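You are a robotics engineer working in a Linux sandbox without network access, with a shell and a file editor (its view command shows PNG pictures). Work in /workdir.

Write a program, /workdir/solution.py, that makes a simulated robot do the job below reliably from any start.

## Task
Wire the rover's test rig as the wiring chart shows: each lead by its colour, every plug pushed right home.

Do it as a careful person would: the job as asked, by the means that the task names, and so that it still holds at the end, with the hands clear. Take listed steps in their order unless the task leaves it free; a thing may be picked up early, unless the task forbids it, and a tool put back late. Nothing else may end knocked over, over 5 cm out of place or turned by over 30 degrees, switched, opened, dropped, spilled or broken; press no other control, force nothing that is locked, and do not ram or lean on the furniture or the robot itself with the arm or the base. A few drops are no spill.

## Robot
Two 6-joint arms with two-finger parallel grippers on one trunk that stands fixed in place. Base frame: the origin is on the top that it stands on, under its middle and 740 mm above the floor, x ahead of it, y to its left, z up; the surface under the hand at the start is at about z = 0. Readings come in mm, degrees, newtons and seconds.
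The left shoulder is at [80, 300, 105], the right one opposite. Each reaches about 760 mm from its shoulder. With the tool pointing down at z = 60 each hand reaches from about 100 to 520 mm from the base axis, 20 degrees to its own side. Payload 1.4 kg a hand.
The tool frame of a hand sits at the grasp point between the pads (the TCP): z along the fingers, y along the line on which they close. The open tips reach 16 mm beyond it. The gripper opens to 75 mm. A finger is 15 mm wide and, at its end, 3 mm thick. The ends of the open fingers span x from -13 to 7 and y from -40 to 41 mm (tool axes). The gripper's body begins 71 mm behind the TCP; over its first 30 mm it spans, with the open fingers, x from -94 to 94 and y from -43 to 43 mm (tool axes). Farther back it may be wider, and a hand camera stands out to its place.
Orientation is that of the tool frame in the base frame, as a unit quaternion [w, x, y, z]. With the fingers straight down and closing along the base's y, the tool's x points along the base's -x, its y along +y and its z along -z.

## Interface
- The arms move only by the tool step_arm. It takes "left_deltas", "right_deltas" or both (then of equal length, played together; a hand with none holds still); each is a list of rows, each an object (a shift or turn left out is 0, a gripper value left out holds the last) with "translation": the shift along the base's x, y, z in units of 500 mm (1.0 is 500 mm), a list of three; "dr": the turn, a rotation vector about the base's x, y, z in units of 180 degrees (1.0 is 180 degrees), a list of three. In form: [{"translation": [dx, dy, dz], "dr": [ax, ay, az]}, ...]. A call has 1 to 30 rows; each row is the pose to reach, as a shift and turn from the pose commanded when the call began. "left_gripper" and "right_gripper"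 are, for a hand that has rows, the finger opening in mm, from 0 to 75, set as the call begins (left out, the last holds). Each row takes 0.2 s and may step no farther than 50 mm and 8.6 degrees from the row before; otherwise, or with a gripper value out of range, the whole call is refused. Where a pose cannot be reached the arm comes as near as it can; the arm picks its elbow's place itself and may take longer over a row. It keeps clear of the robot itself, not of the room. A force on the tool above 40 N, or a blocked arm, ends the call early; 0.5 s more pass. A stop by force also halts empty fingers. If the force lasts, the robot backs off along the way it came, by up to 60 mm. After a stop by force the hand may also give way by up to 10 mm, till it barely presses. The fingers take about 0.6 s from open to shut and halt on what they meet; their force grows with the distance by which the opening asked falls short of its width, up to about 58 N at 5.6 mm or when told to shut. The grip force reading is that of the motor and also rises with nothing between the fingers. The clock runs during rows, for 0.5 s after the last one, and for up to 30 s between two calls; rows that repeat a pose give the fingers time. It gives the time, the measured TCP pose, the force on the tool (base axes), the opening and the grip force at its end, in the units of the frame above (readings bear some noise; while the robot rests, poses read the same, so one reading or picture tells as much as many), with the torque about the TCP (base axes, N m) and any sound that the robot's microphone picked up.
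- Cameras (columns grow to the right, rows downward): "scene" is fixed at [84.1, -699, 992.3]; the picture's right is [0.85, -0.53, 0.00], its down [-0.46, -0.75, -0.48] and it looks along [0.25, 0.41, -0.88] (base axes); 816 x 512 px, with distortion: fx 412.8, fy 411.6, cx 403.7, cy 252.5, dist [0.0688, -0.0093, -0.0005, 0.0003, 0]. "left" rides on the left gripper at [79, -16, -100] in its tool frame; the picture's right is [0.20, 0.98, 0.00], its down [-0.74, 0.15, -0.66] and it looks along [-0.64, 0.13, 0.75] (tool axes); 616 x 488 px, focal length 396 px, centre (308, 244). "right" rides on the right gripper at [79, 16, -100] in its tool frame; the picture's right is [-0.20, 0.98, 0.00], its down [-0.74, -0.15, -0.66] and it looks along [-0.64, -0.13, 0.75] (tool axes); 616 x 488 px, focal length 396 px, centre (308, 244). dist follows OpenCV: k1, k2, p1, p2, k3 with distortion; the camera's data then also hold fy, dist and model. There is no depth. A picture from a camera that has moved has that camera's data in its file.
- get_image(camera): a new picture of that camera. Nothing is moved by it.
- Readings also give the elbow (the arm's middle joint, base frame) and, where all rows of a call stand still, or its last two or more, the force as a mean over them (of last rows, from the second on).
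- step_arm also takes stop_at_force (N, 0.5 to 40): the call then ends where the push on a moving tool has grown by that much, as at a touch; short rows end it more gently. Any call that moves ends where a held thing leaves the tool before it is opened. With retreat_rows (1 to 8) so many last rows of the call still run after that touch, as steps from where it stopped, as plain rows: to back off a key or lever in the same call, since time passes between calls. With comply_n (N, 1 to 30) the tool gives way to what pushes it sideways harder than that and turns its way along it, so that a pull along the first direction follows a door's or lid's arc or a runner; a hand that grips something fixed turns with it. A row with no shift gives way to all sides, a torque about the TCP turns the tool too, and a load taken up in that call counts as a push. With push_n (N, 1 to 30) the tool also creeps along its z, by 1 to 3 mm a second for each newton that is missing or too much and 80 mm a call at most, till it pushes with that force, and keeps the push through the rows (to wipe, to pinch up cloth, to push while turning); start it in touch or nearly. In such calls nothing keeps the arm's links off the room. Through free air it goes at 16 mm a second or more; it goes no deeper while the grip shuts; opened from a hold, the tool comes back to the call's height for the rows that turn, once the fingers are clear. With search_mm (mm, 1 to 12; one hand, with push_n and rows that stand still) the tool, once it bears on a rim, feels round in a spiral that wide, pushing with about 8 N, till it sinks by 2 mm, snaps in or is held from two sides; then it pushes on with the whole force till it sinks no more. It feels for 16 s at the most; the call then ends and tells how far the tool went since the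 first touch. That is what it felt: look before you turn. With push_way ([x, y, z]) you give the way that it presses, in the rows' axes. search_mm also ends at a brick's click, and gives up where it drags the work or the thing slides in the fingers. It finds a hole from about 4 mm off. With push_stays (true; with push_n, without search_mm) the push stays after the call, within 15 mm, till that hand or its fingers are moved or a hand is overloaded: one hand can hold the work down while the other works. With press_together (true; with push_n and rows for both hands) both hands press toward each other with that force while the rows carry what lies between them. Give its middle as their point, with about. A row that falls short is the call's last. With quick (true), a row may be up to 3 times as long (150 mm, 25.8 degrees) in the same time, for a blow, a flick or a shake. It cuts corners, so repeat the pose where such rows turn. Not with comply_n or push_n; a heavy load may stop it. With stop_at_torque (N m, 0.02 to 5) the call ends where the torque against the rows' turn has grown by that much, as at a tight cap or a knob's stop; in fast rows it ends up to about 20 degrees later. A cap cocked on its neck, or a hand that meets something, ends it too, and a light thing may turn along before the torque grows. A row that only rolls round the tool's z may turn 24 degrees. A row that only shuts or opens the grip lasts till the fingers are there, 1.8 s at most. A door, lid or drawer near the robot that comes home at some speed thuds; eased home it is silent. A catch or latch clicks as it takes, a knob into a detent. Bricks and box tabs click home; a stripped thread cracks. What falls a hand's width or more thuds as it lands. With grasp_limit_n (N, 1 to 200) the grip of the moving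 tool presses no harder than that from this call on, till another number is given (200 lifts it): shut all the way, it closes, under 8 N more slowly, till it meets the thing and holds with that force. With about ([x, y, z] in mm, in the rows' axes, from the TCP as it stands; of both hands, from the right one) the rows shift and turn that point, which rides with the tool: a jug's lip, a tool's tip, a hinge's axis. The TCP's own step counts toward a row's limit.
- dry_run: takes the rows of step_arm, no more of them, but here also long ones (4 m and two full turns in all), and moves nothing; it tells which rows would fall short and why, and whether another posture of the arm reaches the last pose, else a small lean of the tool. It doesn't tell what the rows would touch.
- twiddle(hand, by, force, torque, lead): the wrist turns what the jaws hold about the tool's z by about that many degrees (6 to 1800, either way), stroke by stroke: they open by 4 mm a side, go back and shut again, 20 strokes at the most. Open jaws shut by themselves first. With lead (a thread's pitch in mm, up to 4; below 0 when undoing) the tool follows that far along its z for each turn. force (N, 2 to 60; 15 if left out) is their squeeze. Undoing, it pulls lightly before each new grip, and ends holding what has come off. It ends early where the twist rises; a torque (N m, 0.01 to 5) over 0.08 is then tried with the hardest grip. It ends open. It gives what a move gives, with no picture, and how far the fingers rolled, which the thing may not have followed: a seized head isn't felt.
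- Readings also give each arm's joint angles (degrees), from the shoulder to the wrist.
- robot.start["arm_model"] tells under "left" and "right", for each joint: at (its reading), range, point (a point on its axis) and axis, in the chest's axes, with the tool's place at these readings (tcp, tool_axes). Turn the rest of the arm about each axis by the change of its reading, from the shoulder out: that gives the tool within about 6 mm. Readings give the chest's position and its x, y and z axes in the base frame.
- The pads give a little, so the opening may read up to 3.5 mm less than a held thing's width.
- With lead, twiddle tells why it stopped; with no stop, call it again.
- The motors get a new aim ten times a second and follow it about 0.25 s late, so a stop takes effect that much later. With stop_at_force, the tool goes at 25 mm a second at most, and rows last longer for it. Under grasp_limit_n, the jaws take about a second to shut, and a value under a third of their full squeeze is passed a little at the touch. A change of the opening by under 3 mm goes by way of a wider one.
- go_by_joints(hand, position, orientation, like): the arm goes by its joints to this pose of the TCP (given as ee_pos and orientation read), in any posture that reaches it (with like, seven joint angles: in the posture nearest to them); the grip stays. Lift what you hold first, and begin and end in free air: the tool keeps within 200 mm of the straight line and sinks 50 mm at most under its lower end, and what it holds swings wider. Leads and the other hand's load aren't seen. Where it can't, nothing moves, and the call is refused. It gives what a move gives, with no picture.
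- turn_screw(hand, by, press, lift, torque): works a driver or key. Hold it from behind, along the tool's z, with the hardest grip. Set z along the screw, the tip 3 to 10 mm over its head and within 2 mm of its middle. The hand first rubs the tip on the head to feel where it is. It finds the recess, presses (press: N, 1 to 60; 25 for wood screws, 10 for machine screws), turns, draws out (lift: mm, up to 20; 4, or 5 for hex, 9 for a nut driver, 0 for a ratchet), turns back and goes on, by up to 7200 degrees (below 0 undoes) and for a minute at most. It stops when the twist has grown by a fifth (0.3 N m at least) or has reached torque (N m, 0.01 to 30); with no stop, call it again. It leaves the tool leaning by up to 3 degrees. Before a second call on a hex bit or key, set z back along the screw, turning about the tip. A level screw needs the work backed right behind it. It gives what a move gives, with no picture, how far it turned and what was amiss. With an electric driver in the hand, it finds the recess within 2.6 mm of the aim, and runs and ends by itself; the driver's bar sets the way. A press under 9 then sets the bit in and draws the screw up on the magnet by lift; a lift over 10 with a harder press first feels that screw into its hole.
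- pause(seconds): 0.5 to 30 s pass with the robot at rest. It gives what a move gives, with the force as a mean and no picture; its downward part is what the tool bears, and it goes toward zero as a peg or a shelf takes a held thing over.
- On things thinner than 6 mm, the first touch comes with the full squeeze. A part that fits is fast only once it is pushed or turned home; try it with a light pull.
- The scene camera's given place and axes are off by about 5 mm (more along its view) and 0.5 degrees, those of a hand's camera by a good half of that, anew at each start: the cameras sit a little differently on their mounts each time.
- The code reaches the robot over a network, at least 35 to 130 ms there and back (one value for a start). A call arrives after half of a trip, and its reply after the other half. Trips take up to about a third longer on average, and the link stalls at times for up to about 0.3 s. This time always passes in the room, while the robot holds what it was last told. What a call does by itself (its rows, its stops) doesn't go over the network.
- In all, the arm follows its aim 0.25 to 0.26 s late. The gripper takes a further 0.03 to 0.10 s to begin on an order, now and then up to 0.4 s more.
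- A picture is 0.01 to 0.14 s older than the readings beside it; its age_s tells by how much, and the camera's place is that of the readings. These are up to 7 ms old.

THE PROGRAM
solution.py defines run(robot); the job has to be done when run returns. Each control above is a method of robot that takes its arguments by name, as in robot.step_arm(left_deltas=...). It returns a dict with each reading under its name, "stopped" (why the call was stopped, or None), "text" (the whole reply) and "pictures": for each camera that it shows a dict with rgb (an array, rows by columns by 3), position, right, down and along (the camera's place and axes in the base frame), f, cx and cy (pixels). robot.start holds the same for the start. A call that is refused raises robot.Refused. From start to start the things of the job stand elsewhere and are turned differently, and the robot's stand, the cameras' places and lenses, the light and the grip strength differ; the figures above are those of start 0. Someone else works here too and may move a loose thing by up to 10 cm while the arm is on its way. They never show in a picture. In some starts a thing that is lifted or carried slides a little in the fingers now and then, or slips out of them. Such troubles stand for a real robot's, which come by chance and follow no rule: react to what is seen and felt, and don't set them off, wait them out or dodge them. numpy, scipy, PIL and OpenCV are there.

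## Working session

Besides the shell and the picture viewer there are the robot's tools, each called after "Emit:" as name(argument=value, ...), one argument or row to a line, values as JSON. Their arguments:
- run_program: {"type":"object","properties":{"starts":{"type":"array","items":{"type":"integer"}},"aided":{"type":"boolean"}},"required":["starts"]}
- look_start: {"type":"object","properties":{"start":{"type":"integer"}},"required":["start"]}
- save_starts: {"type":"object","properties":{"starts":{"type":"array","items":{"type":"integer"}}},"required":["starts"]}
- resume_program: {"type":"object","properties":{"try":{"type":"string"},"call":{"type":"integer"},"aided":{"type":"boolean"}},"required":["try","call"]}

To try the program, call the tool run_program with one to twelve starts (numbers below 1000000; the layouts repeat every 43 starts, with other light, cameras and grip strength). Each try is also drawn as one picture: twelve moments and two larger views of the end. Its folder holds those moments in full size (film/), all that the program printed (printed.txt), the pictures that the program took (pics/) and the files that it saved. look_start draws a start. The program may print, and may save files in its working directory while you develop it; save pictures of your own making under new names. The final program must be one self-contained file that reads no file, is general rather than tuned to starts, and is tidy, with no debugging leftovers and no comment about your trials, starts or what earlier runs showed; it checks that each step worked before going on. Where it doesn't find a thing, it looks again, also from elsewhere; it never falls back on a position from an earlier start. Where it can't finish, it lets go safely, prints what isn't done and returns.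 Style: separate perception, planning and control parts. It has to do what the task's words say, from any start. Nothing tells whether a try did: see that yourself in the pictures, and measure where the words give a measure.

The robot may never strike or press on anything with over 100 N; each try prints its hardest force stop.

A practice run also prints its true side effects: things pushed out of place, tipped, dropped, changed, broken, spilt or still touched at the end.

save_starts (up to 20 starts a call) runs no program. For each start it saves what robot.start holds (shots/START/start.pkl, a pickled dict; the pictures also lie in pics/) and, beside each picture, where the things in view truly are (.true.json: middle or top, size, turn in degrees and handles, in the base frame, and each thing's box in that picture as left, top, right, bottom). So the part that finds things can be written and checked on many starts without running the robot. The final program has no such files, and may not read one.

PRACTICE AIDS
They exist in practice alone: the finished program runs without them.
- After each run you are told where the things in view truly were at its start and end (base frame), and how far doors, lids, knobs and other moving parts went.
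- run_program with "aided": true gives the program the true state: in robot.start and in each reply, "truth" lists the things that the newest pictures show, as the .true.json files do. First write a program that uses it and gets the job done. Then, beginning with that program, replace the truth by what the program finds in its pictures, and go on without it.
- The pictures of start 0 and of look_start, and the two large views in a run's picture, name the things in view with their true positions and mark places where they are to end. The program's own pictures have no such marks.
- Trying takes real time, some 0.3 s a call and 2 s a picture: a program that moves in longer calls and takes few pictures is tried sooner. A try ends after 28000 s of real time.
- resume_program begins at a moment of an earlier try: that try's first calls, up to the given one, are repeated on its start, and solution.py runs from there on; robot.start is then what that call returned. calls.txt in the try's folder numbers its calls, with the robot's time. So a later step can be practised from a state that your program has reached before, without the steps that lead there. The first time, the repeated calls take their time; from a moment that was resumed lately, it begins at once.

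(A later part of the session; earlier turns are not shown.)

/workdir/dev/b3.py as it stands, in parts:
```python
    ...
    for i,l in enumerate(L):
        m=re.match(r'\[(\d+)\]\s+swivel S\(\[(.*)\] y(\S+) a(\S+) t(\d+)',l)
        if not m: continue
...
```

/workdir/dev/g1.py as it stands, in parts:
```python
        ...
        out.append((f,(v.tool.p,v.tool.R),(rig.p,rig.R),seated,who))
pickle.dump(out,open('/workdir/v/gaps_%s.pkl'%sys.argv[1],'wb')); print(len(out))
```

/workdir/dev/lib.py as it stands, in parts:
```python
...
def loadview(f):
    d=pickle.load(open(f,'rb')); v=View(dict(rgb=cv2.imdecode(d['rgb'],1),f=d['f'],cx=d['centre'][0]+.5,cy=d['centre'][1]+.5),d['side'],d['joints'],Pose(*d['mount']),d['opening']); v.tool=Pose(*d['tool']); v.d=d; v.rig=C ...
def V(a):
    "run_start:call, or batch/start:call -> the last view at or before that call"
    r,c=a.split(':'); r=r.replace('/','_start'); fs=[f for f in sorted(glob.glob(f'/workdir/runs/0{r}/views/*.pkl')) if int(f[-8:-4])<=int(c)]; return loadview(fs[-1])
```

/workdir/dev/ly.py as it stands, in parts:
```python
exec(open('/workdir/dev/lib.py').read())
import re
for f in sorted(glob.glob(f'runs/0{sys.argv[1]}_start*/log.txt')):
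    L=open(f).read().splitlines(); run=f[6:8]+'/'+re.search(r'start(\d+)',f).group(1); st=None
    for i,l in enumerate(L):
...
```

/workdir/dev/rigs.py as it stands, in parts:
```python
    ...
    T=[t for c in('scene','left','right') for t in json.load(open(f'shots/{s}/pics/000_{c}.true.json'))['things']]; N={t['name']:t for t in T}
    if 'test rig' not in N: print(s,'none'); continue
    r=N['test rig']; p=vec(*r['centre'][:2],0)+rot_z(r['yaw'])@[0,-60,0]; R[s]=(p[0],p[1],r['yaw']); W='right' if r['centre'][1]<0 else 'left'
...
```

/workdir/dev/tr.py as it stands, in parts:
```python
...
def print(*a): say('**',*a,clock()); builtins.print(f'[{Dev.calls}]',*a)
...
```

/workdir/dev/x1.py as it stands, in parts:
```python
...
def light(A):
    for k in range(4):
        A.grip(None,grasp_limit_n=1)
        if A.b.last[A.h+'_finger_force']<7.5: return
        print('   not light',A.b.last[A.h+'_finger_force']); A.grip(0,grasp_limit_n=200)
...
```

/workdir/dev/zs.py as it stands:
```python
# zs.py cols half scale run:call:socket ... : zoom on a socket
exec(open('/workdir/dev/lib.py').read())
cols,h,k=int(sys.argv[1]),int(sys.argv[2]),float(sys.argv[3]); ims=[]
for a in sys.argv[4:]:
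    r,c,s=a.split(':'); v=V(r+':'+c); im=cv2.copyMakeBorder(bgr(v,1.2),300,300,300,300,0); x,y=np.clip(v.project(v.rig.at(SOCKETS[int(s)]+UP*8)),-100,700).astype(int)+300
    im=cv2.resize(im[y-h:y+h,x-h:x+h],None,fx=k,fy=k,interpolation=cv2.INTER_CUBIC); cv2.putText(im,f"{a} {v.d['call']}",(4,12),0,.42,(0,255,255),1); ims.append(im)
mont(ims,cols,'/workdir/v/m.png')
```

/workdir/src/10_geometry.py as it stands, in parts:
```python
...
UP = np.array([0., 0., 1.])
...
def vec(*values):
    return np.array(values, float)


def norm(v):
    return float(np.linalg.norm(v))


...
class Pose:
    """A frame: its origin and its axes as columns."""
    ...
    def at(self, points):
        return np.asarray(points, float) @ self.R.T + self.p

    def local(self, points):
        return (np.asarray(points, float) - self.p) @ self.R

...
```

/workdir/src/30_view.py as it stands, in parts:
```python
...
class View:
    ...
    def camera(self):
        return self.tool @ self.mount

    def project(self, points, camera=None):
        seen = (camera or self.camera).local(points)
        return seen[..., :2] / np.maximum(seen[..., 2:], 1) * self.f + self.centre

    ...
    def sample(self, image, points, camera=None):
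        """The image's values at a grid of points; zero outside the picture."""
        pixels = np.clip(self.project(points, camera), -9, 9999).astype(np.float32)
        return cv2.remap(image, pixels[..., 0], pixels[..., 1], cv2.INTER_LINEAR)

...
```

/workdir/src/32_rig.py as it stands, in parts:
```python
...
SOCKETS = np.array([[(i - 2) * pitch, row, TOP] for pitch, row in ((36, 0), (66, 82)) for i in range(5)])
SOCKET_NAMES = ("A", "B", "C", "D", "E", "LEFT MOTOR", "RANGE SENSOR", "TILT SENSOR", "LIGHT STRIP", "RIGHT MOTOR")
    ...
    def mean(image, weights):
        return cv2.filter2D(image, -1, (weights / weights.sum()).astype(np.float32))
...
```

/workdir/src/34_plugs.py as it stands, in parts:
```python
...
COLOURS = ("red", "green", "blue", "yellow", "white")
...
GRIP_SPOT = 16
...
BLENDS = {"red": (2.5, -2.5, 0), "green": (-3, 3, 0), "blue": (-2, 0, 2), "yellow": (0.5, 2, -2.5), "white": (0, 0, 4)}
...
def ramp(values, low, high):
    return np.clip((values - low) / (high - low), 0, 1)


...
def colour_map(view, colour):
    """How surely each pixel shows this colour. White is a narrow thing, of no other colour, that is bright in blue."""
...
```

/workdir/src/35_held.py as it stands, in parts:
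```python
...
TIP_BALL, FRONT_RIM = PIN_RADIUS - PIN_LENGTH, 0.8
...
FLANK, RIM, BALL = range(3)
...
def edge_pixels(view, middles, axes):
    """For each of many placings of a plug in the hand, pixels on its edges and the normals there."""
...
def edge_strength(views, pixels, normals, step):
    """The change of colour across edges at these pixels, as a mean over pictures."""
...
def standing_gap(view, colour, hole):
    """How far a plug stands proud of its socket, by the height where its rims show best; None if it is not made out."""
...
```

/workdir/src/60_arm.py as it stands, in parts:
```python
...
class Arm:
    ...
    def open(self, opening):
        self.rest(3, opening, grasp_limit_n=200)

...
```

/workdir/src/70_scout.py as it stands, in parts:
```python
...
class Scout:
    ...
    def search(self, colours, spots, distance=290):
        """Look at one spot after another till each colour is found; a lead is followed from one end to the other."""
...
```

View /workdir/v/m.png

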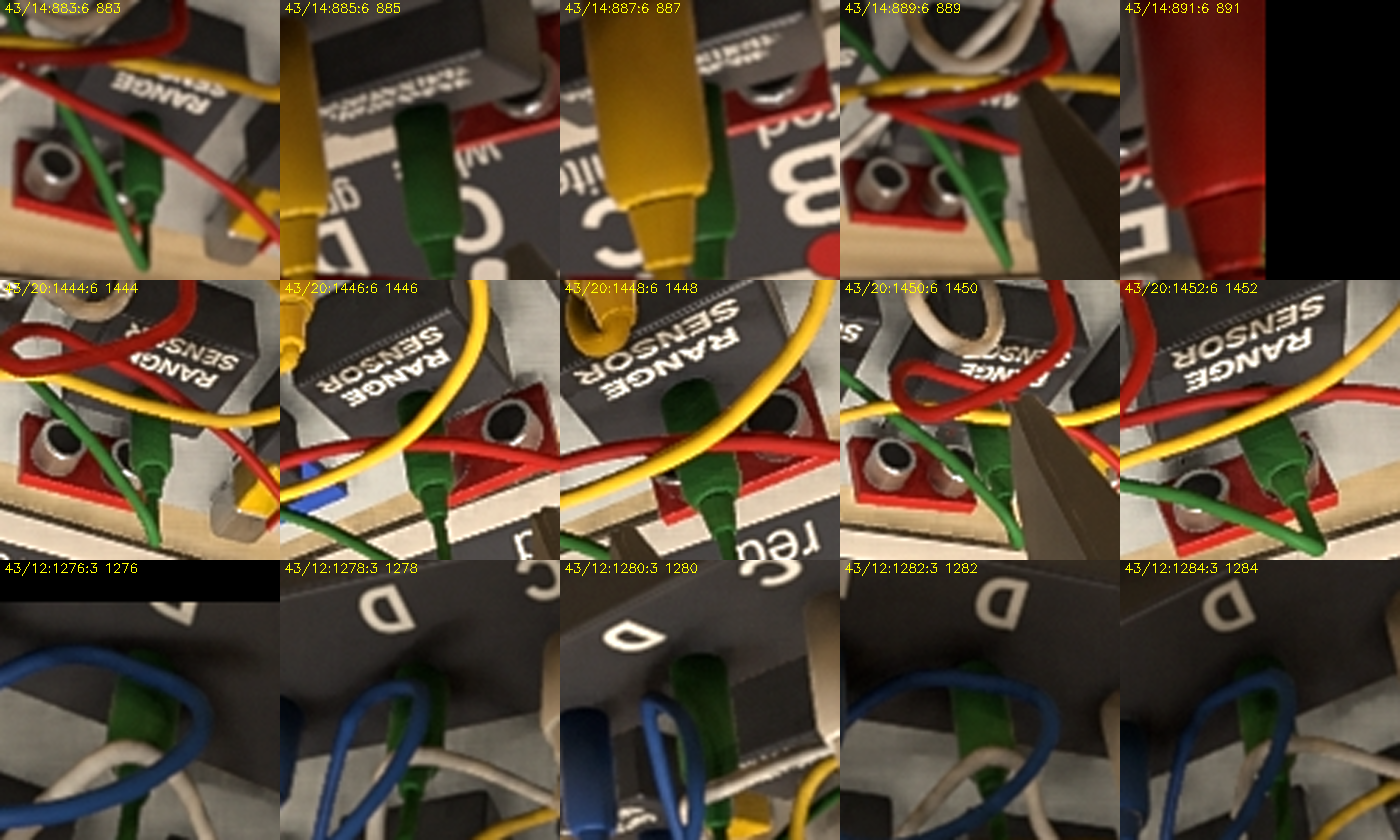

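```bash
cd /workdir && cat > dev/g3.py <<'E'
exec(open('/workdir/dev/lib.py').read())
# features per hypothesis and edge sample
E2=np.array([(s,r,w*90,FLANK) for w in(-1,1) for s,r in [(s,6) for s in range(2,25,3)]+[(31,3.2),(33,2.95),(35,2.7)]]
  +[(FRONT_RIM,6,a,RIM) for a in range(-66,67,11)]+[(28,4.5,a,RIM) for a in(-110,-60,-30,0,30,60,110)]+[(36,2.55,a,RIM) for a in(-120,-40,0,40,120)]
  +[(25,6,a,RIM) for a in(-125,-110,-60,-30,0,30,60,110,125)]+[(26.5,5.3,a,RIM) for a in (-115,115)])
EDGES=E2
places=np.array(list(product((-0.5,0,0.5),np.arange(-1.5,6,0.25))))
out=[]
def rm(im,px): return cv2.remap(im,px.astype(np.float32),None,cv2.INTER_LINEAR)
for b in sys.argv[1:]:
  for f,tool,rig,seated,who in pickle.load(open('/workdir/v/gaps_%s.pkl'%b,'rb')):
    v=loadview(f); v.tool=Pose(*tool); rig=Pose(*rig)
    for i,(c,g) in seated.items():
        hole=rig.at(SOCKETS[i])
        if v.sample(v.clear,hole+np.outer([0,10,20,30],UP)[None]).mean()<.5: continue
        mid=hole+np.outer(places[:,0],v.tool.R[:,1])+np.outer(places[:,1]+GRIP_SPOT,UP)
        px,n=edge_pixels(v,v.tool.local(mid),np.tile(-v.tool.R[2],(len(places),1)))
        cen=v.project(mid[:,None]+(np.clip(EDGES[:,0],8,None)-GRIP_SPOT)[:,None]*UP+np.where((EDGES[:,3]==RIM)&(EDGES[:,0]>20),-3,0)[:,None]*UP)
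        n=n*np.sign(((px-cen)*n).sum(-1,keepdims=True))
        own=colour_map(v,c); oth=np.max([colour_map(v,k) for k in COLOURS if k!=c and k!='white'],axis=0); blend=v.light@np.float32(BLENDS[c])
        F=np.stack([edge_strength([v],px,n,.8),rm(blend,px-n)-rm(blend,px+n),rm(own,px-2*n),rm(own,px+2*n),rm(oth,px-2*n),rm(oth,px+2*n),rm(v.clear,px),np.linalg.norm(rm(v.light,px-.8*n)-rm(v.light,px+.8*n),axis=-1)],-1).astype('f2')
        out.append((f[15:].replace('_start','/').replace('/views/',':')[:-4],i,c,g,who,F,standing_gap(v,c,hole) if 0 else None,norm(hole-v.camera.p)))
pickle.dump((E2,places,out),open('v/gf.pkl','wb')); print(len(out))
E
OMP_NUM_THREADS=1 python3 dev/g3.py 042 043
cat > dev/g4.py <<'E'
exec(open('/workdir/dev/lib.py').read())
import collections
E,places,D=pickle.load(open('v/gf.pkl','rb')); s,r,a,k=E.T
front=s==FRONT_RIM; flank=(k==FLANK)&(s<25); taper=(k==FLANK)&(s>25); r28=s==28; r36=s==36; r25=s==25; sh=s==26.5; sil=np.abs(a)>=90
def old(F,c):
    seen=ramp(F[...,0],5,40)*F[...,6]; return seen[:,~(r25|sh)].mean(1)+seen[:,front].mean(1)
def mk(wf=1,wr=1,ws=1,wt=.5,gate=True,lo=.05,hi=.35,b=1):
    def fn(F,c):
        own=F[...,2] if c!='white' else 1-F[...,4]
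        gen=ramp(F[...,7],lo,hi)*F[...,6]*own*(1-F[...,5]); con=np.tanh(np.maximum(F[...,1],0)*b)*own*F[...,6]*(1-F[...,5]*gate)
        return wf*con[:,front].mean(1)+wr*gen[:,(r28|r36)&~sil].mean(1)+ws*con[:,(r28|r25|sh|r36)&sil].mean(1)+wt*con[:,taper|flank].mean(1)
    return fn
def prof(S): return S.reshape(3,-1).max(0)
G=places[:len(places)//3,1]
def ev(name,fn,mg=0.):
    R=collections.defaultdict(list); A=collections.defaultdict(list)
    for f,i,c,g,who,F,_,d in D:
        if g>5: continue
        p=prof(fn(F.astype('f4'),c)); j=p.argmax(); m=p[j]-p[np.abs(G-G[j])>1.9].max()
        kind='near' if 'seated_gaps' not in who and 'find_rig_again' not in who else 'far'
        if kind=='far' or d<175: R[kind,c].append((G[j]-g,m,g))
        if 'seated_gaps' in who: A[f.split(':')[0],int(f[-4:])//60,i,c,g].append(p)
    t=name
    for kind in('near','far'):
        t+=' |'+kind
        for c in COLOURS:
            e=np.array(R[kind,c]); ok=e[:,1]>mg; t+=' %s %d/%d/%d'%(c[0],(np.abs(e[ok,0])>1.3).sum(),(~ok).sum(),len(e))
    bad=[(k[0],k[2],k[4],G[np.sum(P,0).argmax()]) for k,P in A.items() if len(P)>1 and abs(G[np.sum(P,0).argmax()]-k[4])>1.1]
    print(t,'| pooled',len(bad),'of',sum(len(P)>1 for P in A.values()),[(a,b,float(c),float(d)) for a,b,c,d in bad[:4]])
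if __name__=='__main__':
    ev('old',old); ev('new',mk()); ev('new m.15',mk(),.15); ev('nogate',mk(gate=False),.15); ev('wr0',mk(wr=0),.15); ev('ws0',mk(ws=0),.15); ev('wf0',mk(wf=0),.1); ev('b2',mk(b=2),.15); ev('b.5',mk(b=.5),.1)
E
OMP_NUM_THREADS=1 python3 dev/g4.py
```

```text
2148
old |near r 1/0/41 g 15/0/163 b 1/0/30 y 13/0/156 w 6/0/95 |far r 8/0/156 g 45/0/332 b 7/0/127 y 28/0/204 w 49/0/267 | pooled 8 of 120 [('42/4', 8, 0.0, -1.25), ('43/12', 3, 0.0, 4.75), ('43/14', 8, 0.0, -1.5), ('43/16', 8, 0.0, 5.75)]
new |near r 2/0/41 g 2/0/163 b 0/0/30 y 27/0/156 w 12/0/95 |far r 14/0/156 g 20/0/332 b 9/1/127 y 37/0/204 w 31/0/267 | pooled 2 of 120 [('43/14', 7, 0.0, -1.5), ('43/19', 8, 0.0, 1.25)]
new m.15 |near r 2/1/41 g 0/3/163 b 0/0/30 y 21/11/156 w 11/4/95 |far r 6/14/156 g 12/26/332 b 5/13/127 y 32/12/204 w 18/28/267 | pooled 2 of 120 [('43/14', 7, 0.0, -1.5), ('43/19', 8, 0.0, 1.25)]
nogate |near r 2/1/41 g 0/3/163 b 0/0/30 y 28/8/156 w 11/4/95 |far r 5/7/156 g 7/23/332 b 5/13/127 y 32/11/204 w 17/30/267 | pooled 2 of 120 [('43/14', 7, 0.0, -1.5), ('43/19', 8, 0.0, 1.25)]
wr0 |near r 0/0/41 g 2/5/163 b 0/4/30 y 9/92/156 w 12/22/95 |far r 10/12/156 g 12/19/332 b 4/9/127 y 18/37/204 w 43/117/267 | pooled 10 of 120 [('42/4', 8, 0.0, -1.25), ('43/14', 7, 0.0, -1.5), ('43/14', 8, 0.0, 2.75), ('43/14', 2, 1.0, 5.75)]
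ws0 |near r 2/3/41 g 5/3/163 b 3/1/30 y 21/4/156 w 7/11/95 |far r 7/7/156 g 21/27/332 b 7/4/127 y 16/26/204 w 13/22/267 | pooled 2 of 120 [('43/14', 7, 0.0, -1.5), ('43/19', 8, 0.0, 1.25)]
wf0 |near r 5/7/41 g 10/22/163 b 3/7/30 y 53/3/156 w 11/5/95 |far r 43/16/156 g 60/63/332 b 23/28/127 y 132/14/204 w 14/40/267 | pooled 48 of 120 [('42/4', 7, 0.0, -1.5), ('42/4', 5, 0.0, -1.5), ('42/4', 9, 0.0, -1.5), ('43/12', 7, 3.0, 1.0)]
b2 |near r 2/2/41 g 0/2/163 b 0/0/30 y 14/14/156 w 8/9/95 |far r 16/11/156 g 11/22/332 b 5/11/127 y 31/12/204 w 24/37/267 | pooled 3 of 120 [('43/14', 7, 0.0, -1.5), ('43/19', 8, 0.0, 1.25), ('43/22', 1, 0.0, -1.25)]
b.5 |near r 2/1/41 g 4/5/163 b 2/0/30 y 24/10/156 w 12/2/95 |far r 4/11/156 g 17/20/332 b 7/13/127 y 33/10/204 w 16/17/267 | pooled 3 of 120 [('43/12', 7, 3.0, 1.25), ('43/14', 7, 0.0, -1.5), ('43/19', 8, 0.0, 1.25)]
```

```bash
cd /workdir && cat > dev/g5.py <<'E'
exec(open('/workdir/dev/g4.py').read().replace("__name__=='__main__'","0"))
def hist(name,fn,mg=0.,show=False):
    R=collections.defaultdict(list); A=collections.defaultdict(list)
    for f,i,c,g,who,F,_,d in D:
        if g>5: continue
        p=prof(fn(F.astype('f4'),c)); j=p.argmax(); m=p[j]-p[np.abs(G-G[j])>1.9].max()
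        if 'seated_gaps' in who: A[f.split(':')[0],int(f[-4:])//60,i,c,g].append(p)
        elif 'find_rig_again' not in who and d<175: R[c,g>1.5].append((G[j] if m>mg else np.nan,f,i))
    print(name)
    for k,L in sorted(R.items()):
        e=np.array([l[0] for l in L]); print('  ',k,len(e),'none',np.isnan(e).sum(),np.nanpercentile(e,[0,5,25,50,75,95,100]),[l[1:] for l in L if (l[0]<1.5 if k[1] else l[0]>=1.5)][:5] if show else '')
    for pr in(0,1):
        e=np.array([G[np.sum(P,0).argmax()] for k,P in A.items() if len(P)>1 and (k[4]>1.5)==pr]); print('   pooled',pr,len(e),np.percentile(e,[0,5,25,50,75,95,100]), np.sort(e) if pr else '')
hist('old',old); hist('new',mk(),0.1,True); hist('mix',lambda F,c:old(F,c)*.7+mk(b=2)(F,c),.1,True); hist('front',mk(wf=2,b=2),.15,True)
E
OMP_NUM_THREADS=1 python3 dev/g5.py
```

```text
old
   ('blue', False) 30 none 0 [-0.5  -0.25 -0.25  0.    0.25  0.64  5.75] 
   ('green', False) 162 none 0 [-1.5  -0.5  -0.25  0.    0.    2.47  5.75] 
   ('green', True) 1 none 0 [1.25 1.25 1.25 1.25 1.25 1.25 1.25] 
   ('red', False) 41 none 0 [-0.5  -0.25  0.    0.    0.25  0.75  1.5 ] 
   ('white', False) 78 none 0 [-1.25 -0.75 -0.25  0.    0.25  1.32  5.25] 
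   ('white', True) 17 none 0 [1.25 1.45 1.5  2.5  2.5  3.25 3.25] 
   ('yellow', False) 63 none 0 [-0.75 -0.25  0.    0.25  0.5   1.45  2.75] 
   ('yellow', True) 93 none 0 [1.   1.25 2.75 3.   3.25 3.5  3.75] 
   pooled 0 112 [-1.5  -0.5  -0.25  0.    0.25  0.75  5.75] 
   pooled 1 8 [-1.5  -0.1   2.69  2.75  3.12  3.5   3.5 ] [-1.5   2.5   2.75  2.75  2.75  3.    3.5   3.5 ]
new
   ('blue', False) 30 none 0 [-1.   -0.64  0.    0.25  0.5   1.    1.25] []
   ('green', False) 162 none 1 [-1.25 -0.75  0.    0.25  0.75  1.    1.75] [('42/4:0126', 3)]
   ('green', True) 1 none 0 [0.75 0.75 0.75 0.75 0.75 0.75 0.75] [('43/16:1133', 6)]
   ('red', False) 41 none 1 [-1.   -1.   -0.5   0.    0.56  1.02  2.25] [('43/15:0886', 5), ('43/19:0629', 5)]
   ('white', False) 78 none 3 [-1.5  -1.    0.    0.5   0.62  1.82  2.25] [('42/0:0509', 8), ('42/1:0378', 8), ('42/10:0365', 8), ('43/15:0276', 8), ('43/17:1268', 8)]
   ('white', True) 17 none 0 [0.75 0.75 1.25 2.5  3.   3.05 3.25] [('43/19:0394', 2), ('43/19:0396', 2), ('43/19:0413', 2), ('43/19:0941', 2), ('43/19:0955', 2)]
   ('yellow', False) 63 none 6 [-1.5  -1.25  0.    0.25  1.    1.75  2.75] [('42/10:0549', 0), ('43/13:0812', 0), ('43/16:0938', 0), ('43/18:0601', 0), ('43/20:0635', 0)]
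   ('yellow', True) 93 none 2 [-0.75  0.88  2.88  3.25  3.75  4.25  4.75] [('43/12:0552', 7), ('43/12:0566', 7), ('43/16:0784', 7), ('43/16:1226', 7), ('43/22:0554', 7)]
   pooled 0 112 [-1.5  -0.25  0.    0.25  0.5   0.75  1.25] 
   pooled 1 8 [1.25 1.69 2.69 2.88 3.75 3.91 4.  ] [1.25 2.5  2.75 2.75 3.   3.75 3.75 4.  ]
mix
   ('blue', False) 30 none 0 [-0.5  -0.5  -0.25  0.    0.25  0.89  1.  ] []
   ('green', False) 162 none 1 [-1.25 -0.75 -0.25  0.25  0.25  0.75  1.  ] []
   ('green', True) 1 none 0 [0.75 0.75 0.75 0.75 0.75 0.75 0.75] [('43/16:1133', 6)]
   ('red', False) 41 none 0 [-1.   -1.   -0.5   0.    0.25  1.    2.25] [('43/15:0886', 5)]
   ('white', False) 78 none 1 [-1.5  -0.8   0.    0.25  0.5   2.    5.75] [('42/1:0378', 8), ('42/10:0365', 8), ('42/6:1160', 2), ('43/14:0346', 2), ('43/14:0798', 8)]
   ('white', True) 17 none 0 [0.5  0.7  1.5  2.25 2.75 3.   3.  ] [('43/19:0394', 2), ('43/19:0396', 2), ('43/19:0413', 2), ('43/19:0955', 2)]
   ('yellow', False) 63 none 3 [-1.5  -1.25 -0.25  0.25  0.75  1.75  4.5 ] [('42/4:0816', 7), ('43/13:0812', 0), ('43/14:0697', 0), ('43/16:0938', 0), ('43/18:0601', 0)]
   ('yellow', True) 93 none 0 [1.   1.4  2.75 3.25 3.5  3.75 4.  ] [('43/12:0641', 7), ('43/16:0784', 7), ('43/16:1226', 7), ('43/22:1188', 7), ('43/22:1190', 7)]
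   pooled 0 112 [-1.5  -0.25  0.    0.12  0.25  0.75  1.25] 
   pooled 1 8 [1.25 1.69 2.69 3.   3.5  3.66 3.75] [1.25 2.5  2.75 3.   3.   3.5  3.5  3.75]
front
   ('blue', False) 30 none 0 [-0.5  -0.25  0.    0.25  0.5   0.89  1.25] []
   ('green', False) 162 none 2 [-1.25 -0.51  0.    0.25  0.5   0.76  1.  ] []
   ('green', True) 1 none 0 [0.75 0.75 0.75 0.75 0.75 0.75 0.75] [('43/16:1133', 6)]
   ('red', False) 41 none 0 [-1.25 -0.75 -0.5   0.25  0.5   1.25  2.25] [('43/15:0886', 5), ('43/19:0629', 5)]
   ('white', False) 78 none 8 [-1.   -0.75  0.    0.5   1.    4.89  5.75] [('42/1:0378', 8), ('42/10:0365', 8), ('42/4:0587', 2), ('42/6:1160', 2), ('43/12:0312', 8)]
   ('white', True) 17 none 0 [0.5  0.9  1.25 2.5  3.   3.25 3.25] [('43/19:0394', 2), ('43/19:0396', 2), ('43/19:0413', 2), ('43/19:0939', 2), ('43/19:0941', 2)]
   ('yellow', False) 63 none 4 [-1.25 -0.8   0.12  0.5   1.25  2.32  4.75] [('42/10:0549', 0), ('42/4:0816', 7), ('43/12:0482', 0), ('43/12:0867', 0), ('43/13:0812', 0)]
   ('yellow', True) 93 none 0 [1.75 2.4  3.25 3.75 4.   4.5  4.75] []
   pooled 0 112 [-1.5  -0.61  0.    0.25  0.5   0.75  1.5 ] 
   pooled 1 8 [1.5  1.94 2.94 3.   3.81 4.16 4.25] [1.5  2.75 3.   3.   3.   3.75 4.   4.25]
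```

```bash
cd /workdir && cat > dev/g6.py <<'E'
exec(open('/workdir/dev/g4.py').read().replace("__name__=='__main__'","0"))
fn=lambda F,c:old(F,c)*.7+mk(b=2)(F,c)
A=collections.defaultdict(list)
for f,i,c,g,who,F,_,d in D:
    if 'seated_gaps' in who and g<5: A[f.split(':')[0],int(f[-4:])//60,i,c,g].append((prof(fn(F.astype('f4'),c)),f))
for k,P in A.items():
    S=np.sum([p for p,_ in P],0); e=G[S.argmax()]
    if len(P)>1 and (k[4]>.5 or abs(e)>.7): print(k,e,'margin %.2f'%((S.max()-S[np.abs(G-e)>1.9].max())/len(P)),[(f[-4:],float(G[p.argmax()]),round(float(p.max()),1)) for p,f in P])
print(np.percentile([np.mean([p for p,_ in P],0).max() for P in A.values()],[0,2,10,50]))
E
OMP_NUM_THREADS=1 python3 dev/g6.py; python3 dev/zs.py 5 50 2.8 43/12:1276:7 43/12:1278:7 43/12:1280:7 43/12:1282:7 43/12:1284:7 43/22:1188:7 43/22:1190:7 43/19:394:2 43/19:413:2 43/12:552:7
```

```text
('42/4', 20, 8, 'white', 0.0) -1.5 margin 0.03 [('1225', 0.75, 2.0), ('1227', -1.5, 2.2), ('1229', -1.5, 1.4), ('1231', 1.25, 1.9), ('1233', 0.75, 2.0)]
('43/12', 21, 7, 'yellow', 3.0) 2.75 margin 0.54 [('1276', 2.75, 3.5), ('1278', 2.75, 3.9), ('1280', 1.75, 2.0), ('1282', 2.5, 3.5), ('1284', 0.5, 2.2)]
('43/12', 21, 8, 'white', 1.0) 0.5 margin 0.66 [('1276', 0.0, 2.4), ('1278', 0.0, 1.9), ('1280', 0.5, 2.4), ('1282', 0.5, 2.1), ('1284', 0.25, 2.8)]
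('43/14', 14, 7, 'yellow', 0.0) -1.5 margin 0.28 [('0883', -1.25, 2.3), ('0885', -1.5, 2.3), ('0887', -0.5, 0.6), ('0889', 4.25, 1.8), ('0891', -0.25, 0.9)]
('43/14', 14, 2, 'white', 1.0) 0.75 margin 0.53 [('0883', 1.5, 1.9), ('0885', 1.0, 1.9), ('0887', 0.75, 1.9), ('0889', 1.0, 1.9), ('0891', 0.75, 2.3)]
('43/16', 18, 7, 'yellow', 3.0) 2.5 margin 0.51 [('1123', 2.5, 3.6), ('1125', 2.5, 2.8), ('1127', -0.25, 0.8), ('1129', 2.5, 3.3), ('1131', 2.75, 3.2)]
('43/16', 18, 8, 'white', 0.0) 1.0 margin 0.47 [('1123', 1.0, 2.7), ('1125', 2.75, 1.6), ('1127', 5.75, 2.7), ('1129', 0.75, 2.2), ('1131', 1.0, 2.4)]
('43/16', 18, 6, 'green', 2.0) 1.25 margin 0.35 [('1123', 1.25, 3.1), ('1125', 2.25, 2.7), ('1127', 1.0, 1.6), ('1129', -1.0, 2.2), ('1131', 1.5, 2.5)]
('43/18', 21, 9, 'blue', 1.0) 0.5 margin 0.49 [('1296', 1.0, 3.6), ('1298', -0.25, 2.0), ('1300', 1.0, 3.3), ('1302', 0.25, 3.4)]
('43/19', 14, 8, 'white', 0.0) 1.25 margin 0.32 [('0874', 0.75, 2.1), ('0876', 1.25, 1.6), ('0878', 1.25, 1.8), ('0880', 1.5, 1.7), ('0882', 1.75, 1.3)]
('43/19', 14, 2, 'white', 3.0) 3.0 margin 1.05 [('0874', 3.25, 3.1), ('0876', 3.0, 3.5), ('0878', 3.25, 3.0), ('0880', 2.75, 2.9), ('0882', 2.5, 3.9)]
('43/19', 14, 6, 'green', 0.0) 0.75 margin 0.47 [('0874', 0.75, 3.4), ('0876', 0.5, 2.6), ('0878', 0.75, 3.4), ('0882', 0.75, 2.8)]
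('43/21', 17, 5, 'red', 1.0) 0.75 margin 0.67 [('1024', 0.75, 3.6), ('1026', 1.0, 3.7), ('1030', 0.5, 3.5)]
('43/22', 19, 7, 'yellow', 3.0) 3.0 margin 0.53 [('1165', 2.5, 3.6), ('1167', 3.0, 3.3), ('1169', 1.5, 2.6), ('1171', 2.75, 3.5), ('1173', 2.75, 2.5)]
('43/22', 19, 4, 'blue', 1.0) 1.0 margin 0.41 [('1165', -0.25, 1.8), ('1167', 1.0, 3.0), ('1169', 1.0, 3.0), ('1171', 0.25, 2.3), ('1173', 1.25, 2.5)]
('43/22', 23, 7, 'yellow', 4.0) 3.5 margin 0.47 [('1398', 3.5, 3.3), ('1400', 3.5, 3.7), ('1402', 2.25, 2.7), ('1404', 3.75, 3.5), ('1406', 4.0, 2.3)]
('43/22', 23, 8, 'white', 0.0) 0.75 margin 0.78 [('1398', 0.5, 2.4), ('1400', 0.75, 2.1), ('1402', 1.0, 2.3), ('1404', 0.5, 2.5), ('1406', 0.5, 2.6)]
('43/22', 26, 7, 'yellow', 4.0) 3.75 margin 0.52 [('1600', 3.75, 3.4), ('1602', 3.75, 3.8), ('1604', 2.25, 2.7), ('1606', 4.25, 3.8), ('1608', 4.0, 2.3)]
('43/22', 30, 7, 'yellow', 3.0) 3.5 margin 0.48 [('1809', 3.75, 3.4), ('1811', 3.5, 3.8), ('1813', 1.25, 2.7), ('1815', 3.75, 3.4), ('1817', 3.5, 2.8)]
('43/22', 30, 8, 'white', 0.0) 0.75 margin 0.68 [('1809', 0.75, 2.3), ('1811', 0.75, 2.2), ('1813', 1.0, 2.4), ('1815', 0.75, 2.6), ('1817', 1.0, 2.3)]
[1.47 1.74 2.07 2.82]
```

View /workdir/v/m.png

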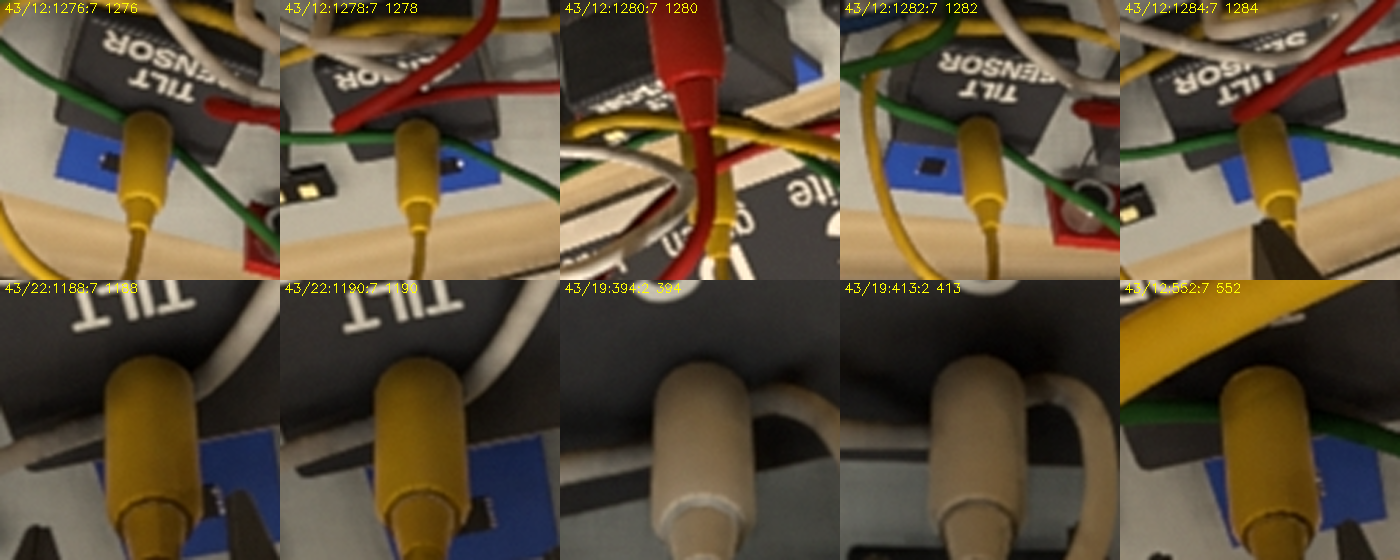

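```bash
cd /workdir && cat > dev/g7.py <<'E'
exec(open('/workdir/dev/g5.py').read().split("hist('old'")[0])
base=~(r25|sh)
def simple(lo=.05,hi=.35,wc=0,wo=0,wf=1,occl=True,b=2):
    def fn(F,c):
        own=np.maximum(F[...,2],F[...,3]) if c!='white' else 1
        gate=F[...,6]*own*(1-np.maximum(F[...,4],F[...,5])*occl)
        seen=gate*(ramp(F[...,7],lo,hi)+wc*np.tanh(b*np.abs(F[...,1])))+wo*ramp(F[...,0],5,40)*F[...,6]
        return seen[:,base].mean(1)+wf*seen[:,front].mean(1)
    return fn
def brief(name,fn):
    N=[];A=collections.defaultdict(list)
    for f,i,c,g,who,F,_,d in D:
        if g>5: continue
        p=prof(fn(F.astype('f4'),c))
        if 'seated_gaps' in who: A[f.split(':')[0],int(f[-4:])//60,i,c,g].append(p)
        elif 'find_rig_again' not in who and d<175: N.append((G[p.argmax()],g))
    N=np.array(N); P=np.array([(G[np.sum(P,0).argmax()],k[4]) for k,P in A.items() if len(P)>1])
    print(name,'near false',((N[:,0]>1.2)&(N[:,1]<.5)).sum(),'missed',((N[:,0]<=1.2)&(N[:,1]>2.5)).sum(),'| pooled home',np.sort(P[P[:,1]<.5,0])[-5:],'1mm',np.sort(P[(P[:,1]>.5)&(P[:,1]<2.5),0]),'pinched',np.sort(P[P[:,1]>2.5,0])[:3])
brief('old',old); brief('mix',lambda F,c:old(F,c)*.7+mk(b=2)(F,c))
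for kw in ({},dict(wc=1),dict(wo=1),dict(wc=1,wo=.5),dict(wc=1,wo=1),dict(wc=1,wo=1,wf=.5),dict(wc=1,wo=1,occl=False),dict(wo=.5,wf=.5),dict(wo=.5,wf=.5,hi=.5),dict(wc=2,wo=1,wf=.5,lo=9,hi=10),dict(wc=1,wo=1,wf=.5,lo=9,hi=10)): brief(kw,simple(**kw))
E
OMP_NUM_THREADS=1 python3 dev/g7.py
```

```text
old near false 21 missed 0 | pooled home [0.5  1.25 4.75 5.75 5.75] 1mm [-1.5   0.    0.    0.75  0.75  0.75] pinched [2.5  2.75 2.75]
mix near false 17 missed 3 | pooled home [0.75 0.75 0.75 1.   1.25] 1mm [0.5  0.5  0.75 0.75 1.   1.25] pinched [2.5  2.75 3.  ]
{} near false 46 missed 2 | pooled home [1.25 1.5  1.5  2.   3.5 ] 1mm [-1.    0.25  0.5   1.    1.    1.75] pinched [3.   3.5  3.75]
{'wc': 1} near false 46 missed 2 | pooled home [1.25 1.5  1.5  2.   3.75] 1mm [-1.   0.5  0.5  1.   1.   2. ] pinched [3.   3.5  3.75]
{'wo': 1} near false 26 missed 0 | pooled home [1.   1.   1.25 3.5  4.5 ] 1mm [-1.    0.    0.25  0.75  1.    1.5 ] pinched [2.75 2.75 3.  ]
{'wc': 1, 'wo': 0.5} near false 37 missed 0 | pooled home [1.25 1.25 1.25 1.25 3.75] 1mm [-1.    0.5   0.5   0.75  1.    1.75] pinched [2.75 3.   3.25]
{'wc': 1, 'wo': 1} near false 35 missed 0 | pooled home [1.   1.   1.25 1.25 3.75] 1mm [-1.    0.25  0.5   0.75  1.    1.5 ] pinched [2.75 3.   3.  ]
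{'wc': 1, 'wo': 1, 'wf': 0.5} near false 27 missed 0 | pooled home [0.75 1.   1.   1.   3.75] 1mm [-0.75  0.5   0.5   0.75  1.    1.5 ] pinched [2.75 3.   3.  ]
{'wc': 1, 'wo': 1, 'occl': False} near false 33 missed 0 | pooled home [1.   1.   1.   1.25 3.5 ] 1mm [-1.   -0.25  0.25  0.75  1.    1.5 ] pinched [2.75 2.75 3.25]
{'wo': 0.5, 'wf': 0.5} near false 29 missed 0 | pooled home [1.   1.   1.   2.25 3.5 ] 1mm [-0.75  0.    0.25  0.75  1.    1.5 ] pinched [2.75 3.   3.  ]
{'wo': 0.5, 'wf': 0.5, 'hi': 0.5} near false 26 missed 0 | pooled home [0.75 0.75 1.   2.5  3.75] 1mm [-1.    0.    0.25  0.75  1.    1.5 ] pinched [2.75 2.75 3.  ]
{'wc': 2, 'wo': 1, 'wf': 0.5, 'lo': 9, 'hi': 10} near false 27 missed 0 | pooled home [0.75 0.75 1.   1.25 4.  ] 1mm [-0.75  0.5   0.5   0.75  1.    1.25] pinched [2.75 2.75 3.  ]
{'wc': 1, 'wo': 1, 'wf': 0.5, 'lo': 9, 'hi': 10} near false 27 missed 0 | pooled home [0.75 0.75 0.75 0.75 4.  ] 1mm [-0.75  0.    0.5   0.75  0.75  1.25] pinched [2.75 2.75 3.  ]
```

```bash
cd /workdir && cat > dev/sw.py <<'E'
exec(open('/workdir/dev/lib.py').read())
import re
rows=[]
for f in sorted(glob.glob(f'runs/0{sys.argv[1]}_start*/log.txt')):
    L=open(f).read().splitlines(); run=f[6:8]+'/'+re.search(r'start(\d+)',f).group(1); seated={}; col=None
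    fs=sorted(glob.glob(f[:-7]+'views/*.pkl')); calls=[int(x[-8:-4]) for x in fs]
    def rig(c,after):
        for x,k in (zip(fs,calls) if after else zip(fs[::-1],calls[::-1])):
            if (k>=c if after else k<=c):
                t=[t for t in pickle.load(open(x,'rb'))['truth'] if t['name']=='test rig']
                if t: return vec(*t[0]['centre'][:2],t[0]['yaw']*3)
        return vec(0,0,0)
    for i,l in enumerate(L):
        m=re.match(r'\[\d+\]\s+PUSH True (\w+) (.*) slant',l)
        if m: seated.setdefault(m.group(1),SOCKET_NAMES.index(m.group(2)))
        m=re.match(r'\[\d+\]\s+< (pick \[|unplug )([a-z]+)',l)
        if m:
            col=m.group(2)
            if 'unplug' in l: seated.pop(col,None)
        m=re.match(r'\[(\d+)\]\s+swivel S\(\[(.*)\] y(\S+) a(\S+) t(\d+)',l)
        if m:
            c=vec(*m.group(2).split()); nx=next(x for x in L[i+1:] if 'sits' in x or 'Trying' in x or '**' in x); k=int(nx[1:nx.index(']')])
            rows.append((round(norm((c-SOCKETS[seated[col]])[:2])) if col in seated else 0,run,m.group(1),c[:2].tolist(),m.group(4),m.group(5),'moved %.0f'%norm(rig(k,True)-rig(int(m.group(1)),False)),' '.join(nx.split()[1:12])[:60]))
for r in sorted(rows):
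    if r[0]>140 or 'True' not in r[-1] or float(r[-2][6:])>8: print(*r)
import collections
S=collections.defaultdict(list)
for r in rows:
    if 'sits' in r[-1]: S[int(float(r[4])//5*5),r[5]].append(float(r[-1].split()[3]))
for k in sorted(S): print(k,len(S[k]),np.percentile(S[k],[0,50,100]))
E
python3 dev/sw.py 43
```

```text
0 43/13 266 [135.0, -41.0] -60 34 moved 0 ** Trying again: the right arm was stopped: out of reach.
0 43/13 327 [135.0, -41.0] -62 34 moved 0 ** Trying again: the right arm was stopped: out of reach.
0 43/13 400 [135.0, -41.0] -62 34 moved 0 ** Trying again: the right arm was stopped: out of reach.
0 43/16 59 [-54.0, -28.0] -60 34 moved 0 sits False slant -7.5 s 6.2 x 6.9 y 0.4 sc
0 43/17 886 [72.0, -28.0] -60 34 moved 0 ** Trying again: the left arm was stopped: stopped in row
0 43/18 425 [170.0, 10.0] -68 34 moved 0 sits False slant -7.3 s 3.0 x 9.1 y 0.7 sc
0 43/20 997 [150.0, -41.0] -62 34 moved 0 ** Trying again: the right arm was stopped: out of reach.
0 43/26 495 [-150.0, -41.0] -64 34 moved 0 sits False slant -4.9 s 14.6 x 6.3 y -0.3 sc
28 43/12 998 [128.0, 54.0] -6 34 moved 1 ** Trying again: the right arm was stopped: stopped in row
75 43/22 1015 [135.0, -41.0] -71 34 moved 0 ** Trying again: the right arm was stopped: out of reach.
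75 43/22 1060 [135.0, -41.0] -69 34 moved 0 ** Trying again: the right arm was stopped: out of reach.
75 43/22 878 [135.0, -41.0] -68 34 moved 0 ** Trying again: the right arm was stopped: out of reach.
79 43/20 373 [140.0, 54.0] -6 34 moved 0 sits False slant -4.4 s 9.6 x 7.8 y 0.4 sc
81 43/12 974 [170.0, 10.0] -61 29 moved 1 sits False slant -5.6 s 10.6 x 7.2 y 0.3 sc
81 43/18 954 [170.0, 10.0] -60 34 moved 43 sits False slant 48.4 s 14.8 x 15.6 y -0.2 sc
81 43/18 995 [170.0, 10.0] -45 34 moved 0 ** Trying again: the right arm was stopped: stopped in row
88 43/20 1190 [-150.0, -41.0] -64 34 moved 0 ** Trying again: the right arm was stopped: stopped in row
88 43/20 1247 [-150.0, -41.0] -46 34 moved 0 ** Trying again: the yellow plug slipped out of the fingers.
88 43/20 1338 [-150.0, -41.0] -63 34 moved 0 ** Trying again: the right arm was stopped: stopped in row
88 43/20 713 [-150.0, -41.0] -72 34 moved 0 sits False slant -14.8 s 3.0 x 7.9 y 0.7 sc
88 43/20 737 [-150.0, -41.0] -15 34 moved 0 sits False slant -13.8 s 5.3 x 7.6 y 0.4 sc
88 43/20 757 [-150.0, -41.0] -14 34 moved 0 sits False slant -18.6 s 2.0 x 8.3 y 0.7 sc
110 43/18 166 [-72.0, -28.0] -60 34 moved 0 ** Trying again: the right arm was stopped: stopped in row
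110 43/20 344 [72.0, -28.0] -59 34 moved 1 sits False slant -5.9 s 8.5 x 8.0 y 0.5 sc
123 43/21 724 [-135.0, -41.0] -70 34 moved 14 ** Trying again: the right arm was stopped: stopped in row
134 43/26 295 [120.0, -41.0] -68 34 moved 0 ** Trying again: the left arm was stopped: stopped in row
134 43/26 326 [120.0, -41.0] -68 34 moved 16 sits True slant 16.8 s 13.4 x 14.6 y -1.2 sc
141 43/13 170 [-135.0, -41.0] -65 34 moved 0 sits True slant -2.8 s 8.4 x 6.8 y 0.4 sc
141 43/16 151 [-135.0, -41.0] -73 34 moved 0 sits True slant 14.4 s 20.0 x 8.2 y 0.0 sc
141 43/18 254 [-135.0, -41.0] -68 34 moved 0 sits True slant 3.1 s 13.9 x 7.1 y 0.3 sc
149 43/13 536 [150.0, -41.0] -72 34 moved 0 sits True slant 15.3 s 16.1 x 10.6 y 0.7 sc
149 43/26 397 [150.0, -41.0] -69 34 moved 0 ** Trying again: a call was refused: it found no way
149 43/26 433 [150.0, -41.0] -66 34 moved 0 ** Trying again: the left arm was stopped: out of reach.
149 43/26 453 [150.0, -41.0] -74 34 moved 0 ** Trying again: the left arm was stopped: out of reach.
196 43/17 1212 [120.0, -41.0] -67 34 moved 0 sits True slant -1.3 s 10.7 x 8.4 y -0.5 sc
211 43/15 555 [135.0, -41.0] -74 34 moved 0 sits True slant -3.5 s 8.9 x 7.9 y -0.4 sc
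226 43/13 787 [150.0, -41.0] -74 34 moved 83 ** Trying again: the right arm was stopped: stopped in row
242 43/20 557 [170.0, 10.0] -75 29 moved 12 ** Trying again: the right arm was stopped: stopped in row
280 43/17 1404 [120.0, -41.0] -69 34 moved 2 ** Trying again: the left arm was stopped: out of reach.
280 43/17 742 [120.0, -41.0] -66 34 moved 101 ** Trying again: the left arm was stopped: stopped in row
294 43/15 839 [135.0, -41.0] -68 34 moved 98 ** Trying again: the left arm was stopped: stopped in row
294 43/15 868 [135.0, -41.0] -62 34 moved 114 ** Trying again: the left arm was stopped: stopped in row
(-75, '29') 3 [-2.2  4.2  5.8]
(-75, '34') 6 [-14.8  14.5  15.3]
(-70, '29') 2 [5.5 5.8 6.1]
(-70, '34') 19 [-7.3  7.9 23.2]
(-65, '29') 13 [-5.6  5.9 12.4]
(-65, '34') 42 [-4.9   4.45 16.5 ]
(-60, '29') 4 [-2.1   4.95 14.2 ]
(-60, '34') 22 [-7.5  6.3 48.4]
(-55, '34') 3 [ 5.   8.4 12.9]
(-50, '34') 1 [2.2 2.2 2.2]
(-45, '34') 2 [ 4.5  9.8 15.1]
(-15, '34') 2 [-18.6 -16.2 -13.8]
(-10, '34') 2 [-4.4 -2.5 -0.6]
(-5, '34') 2 [-1.1   5.75 12.6 ]
```

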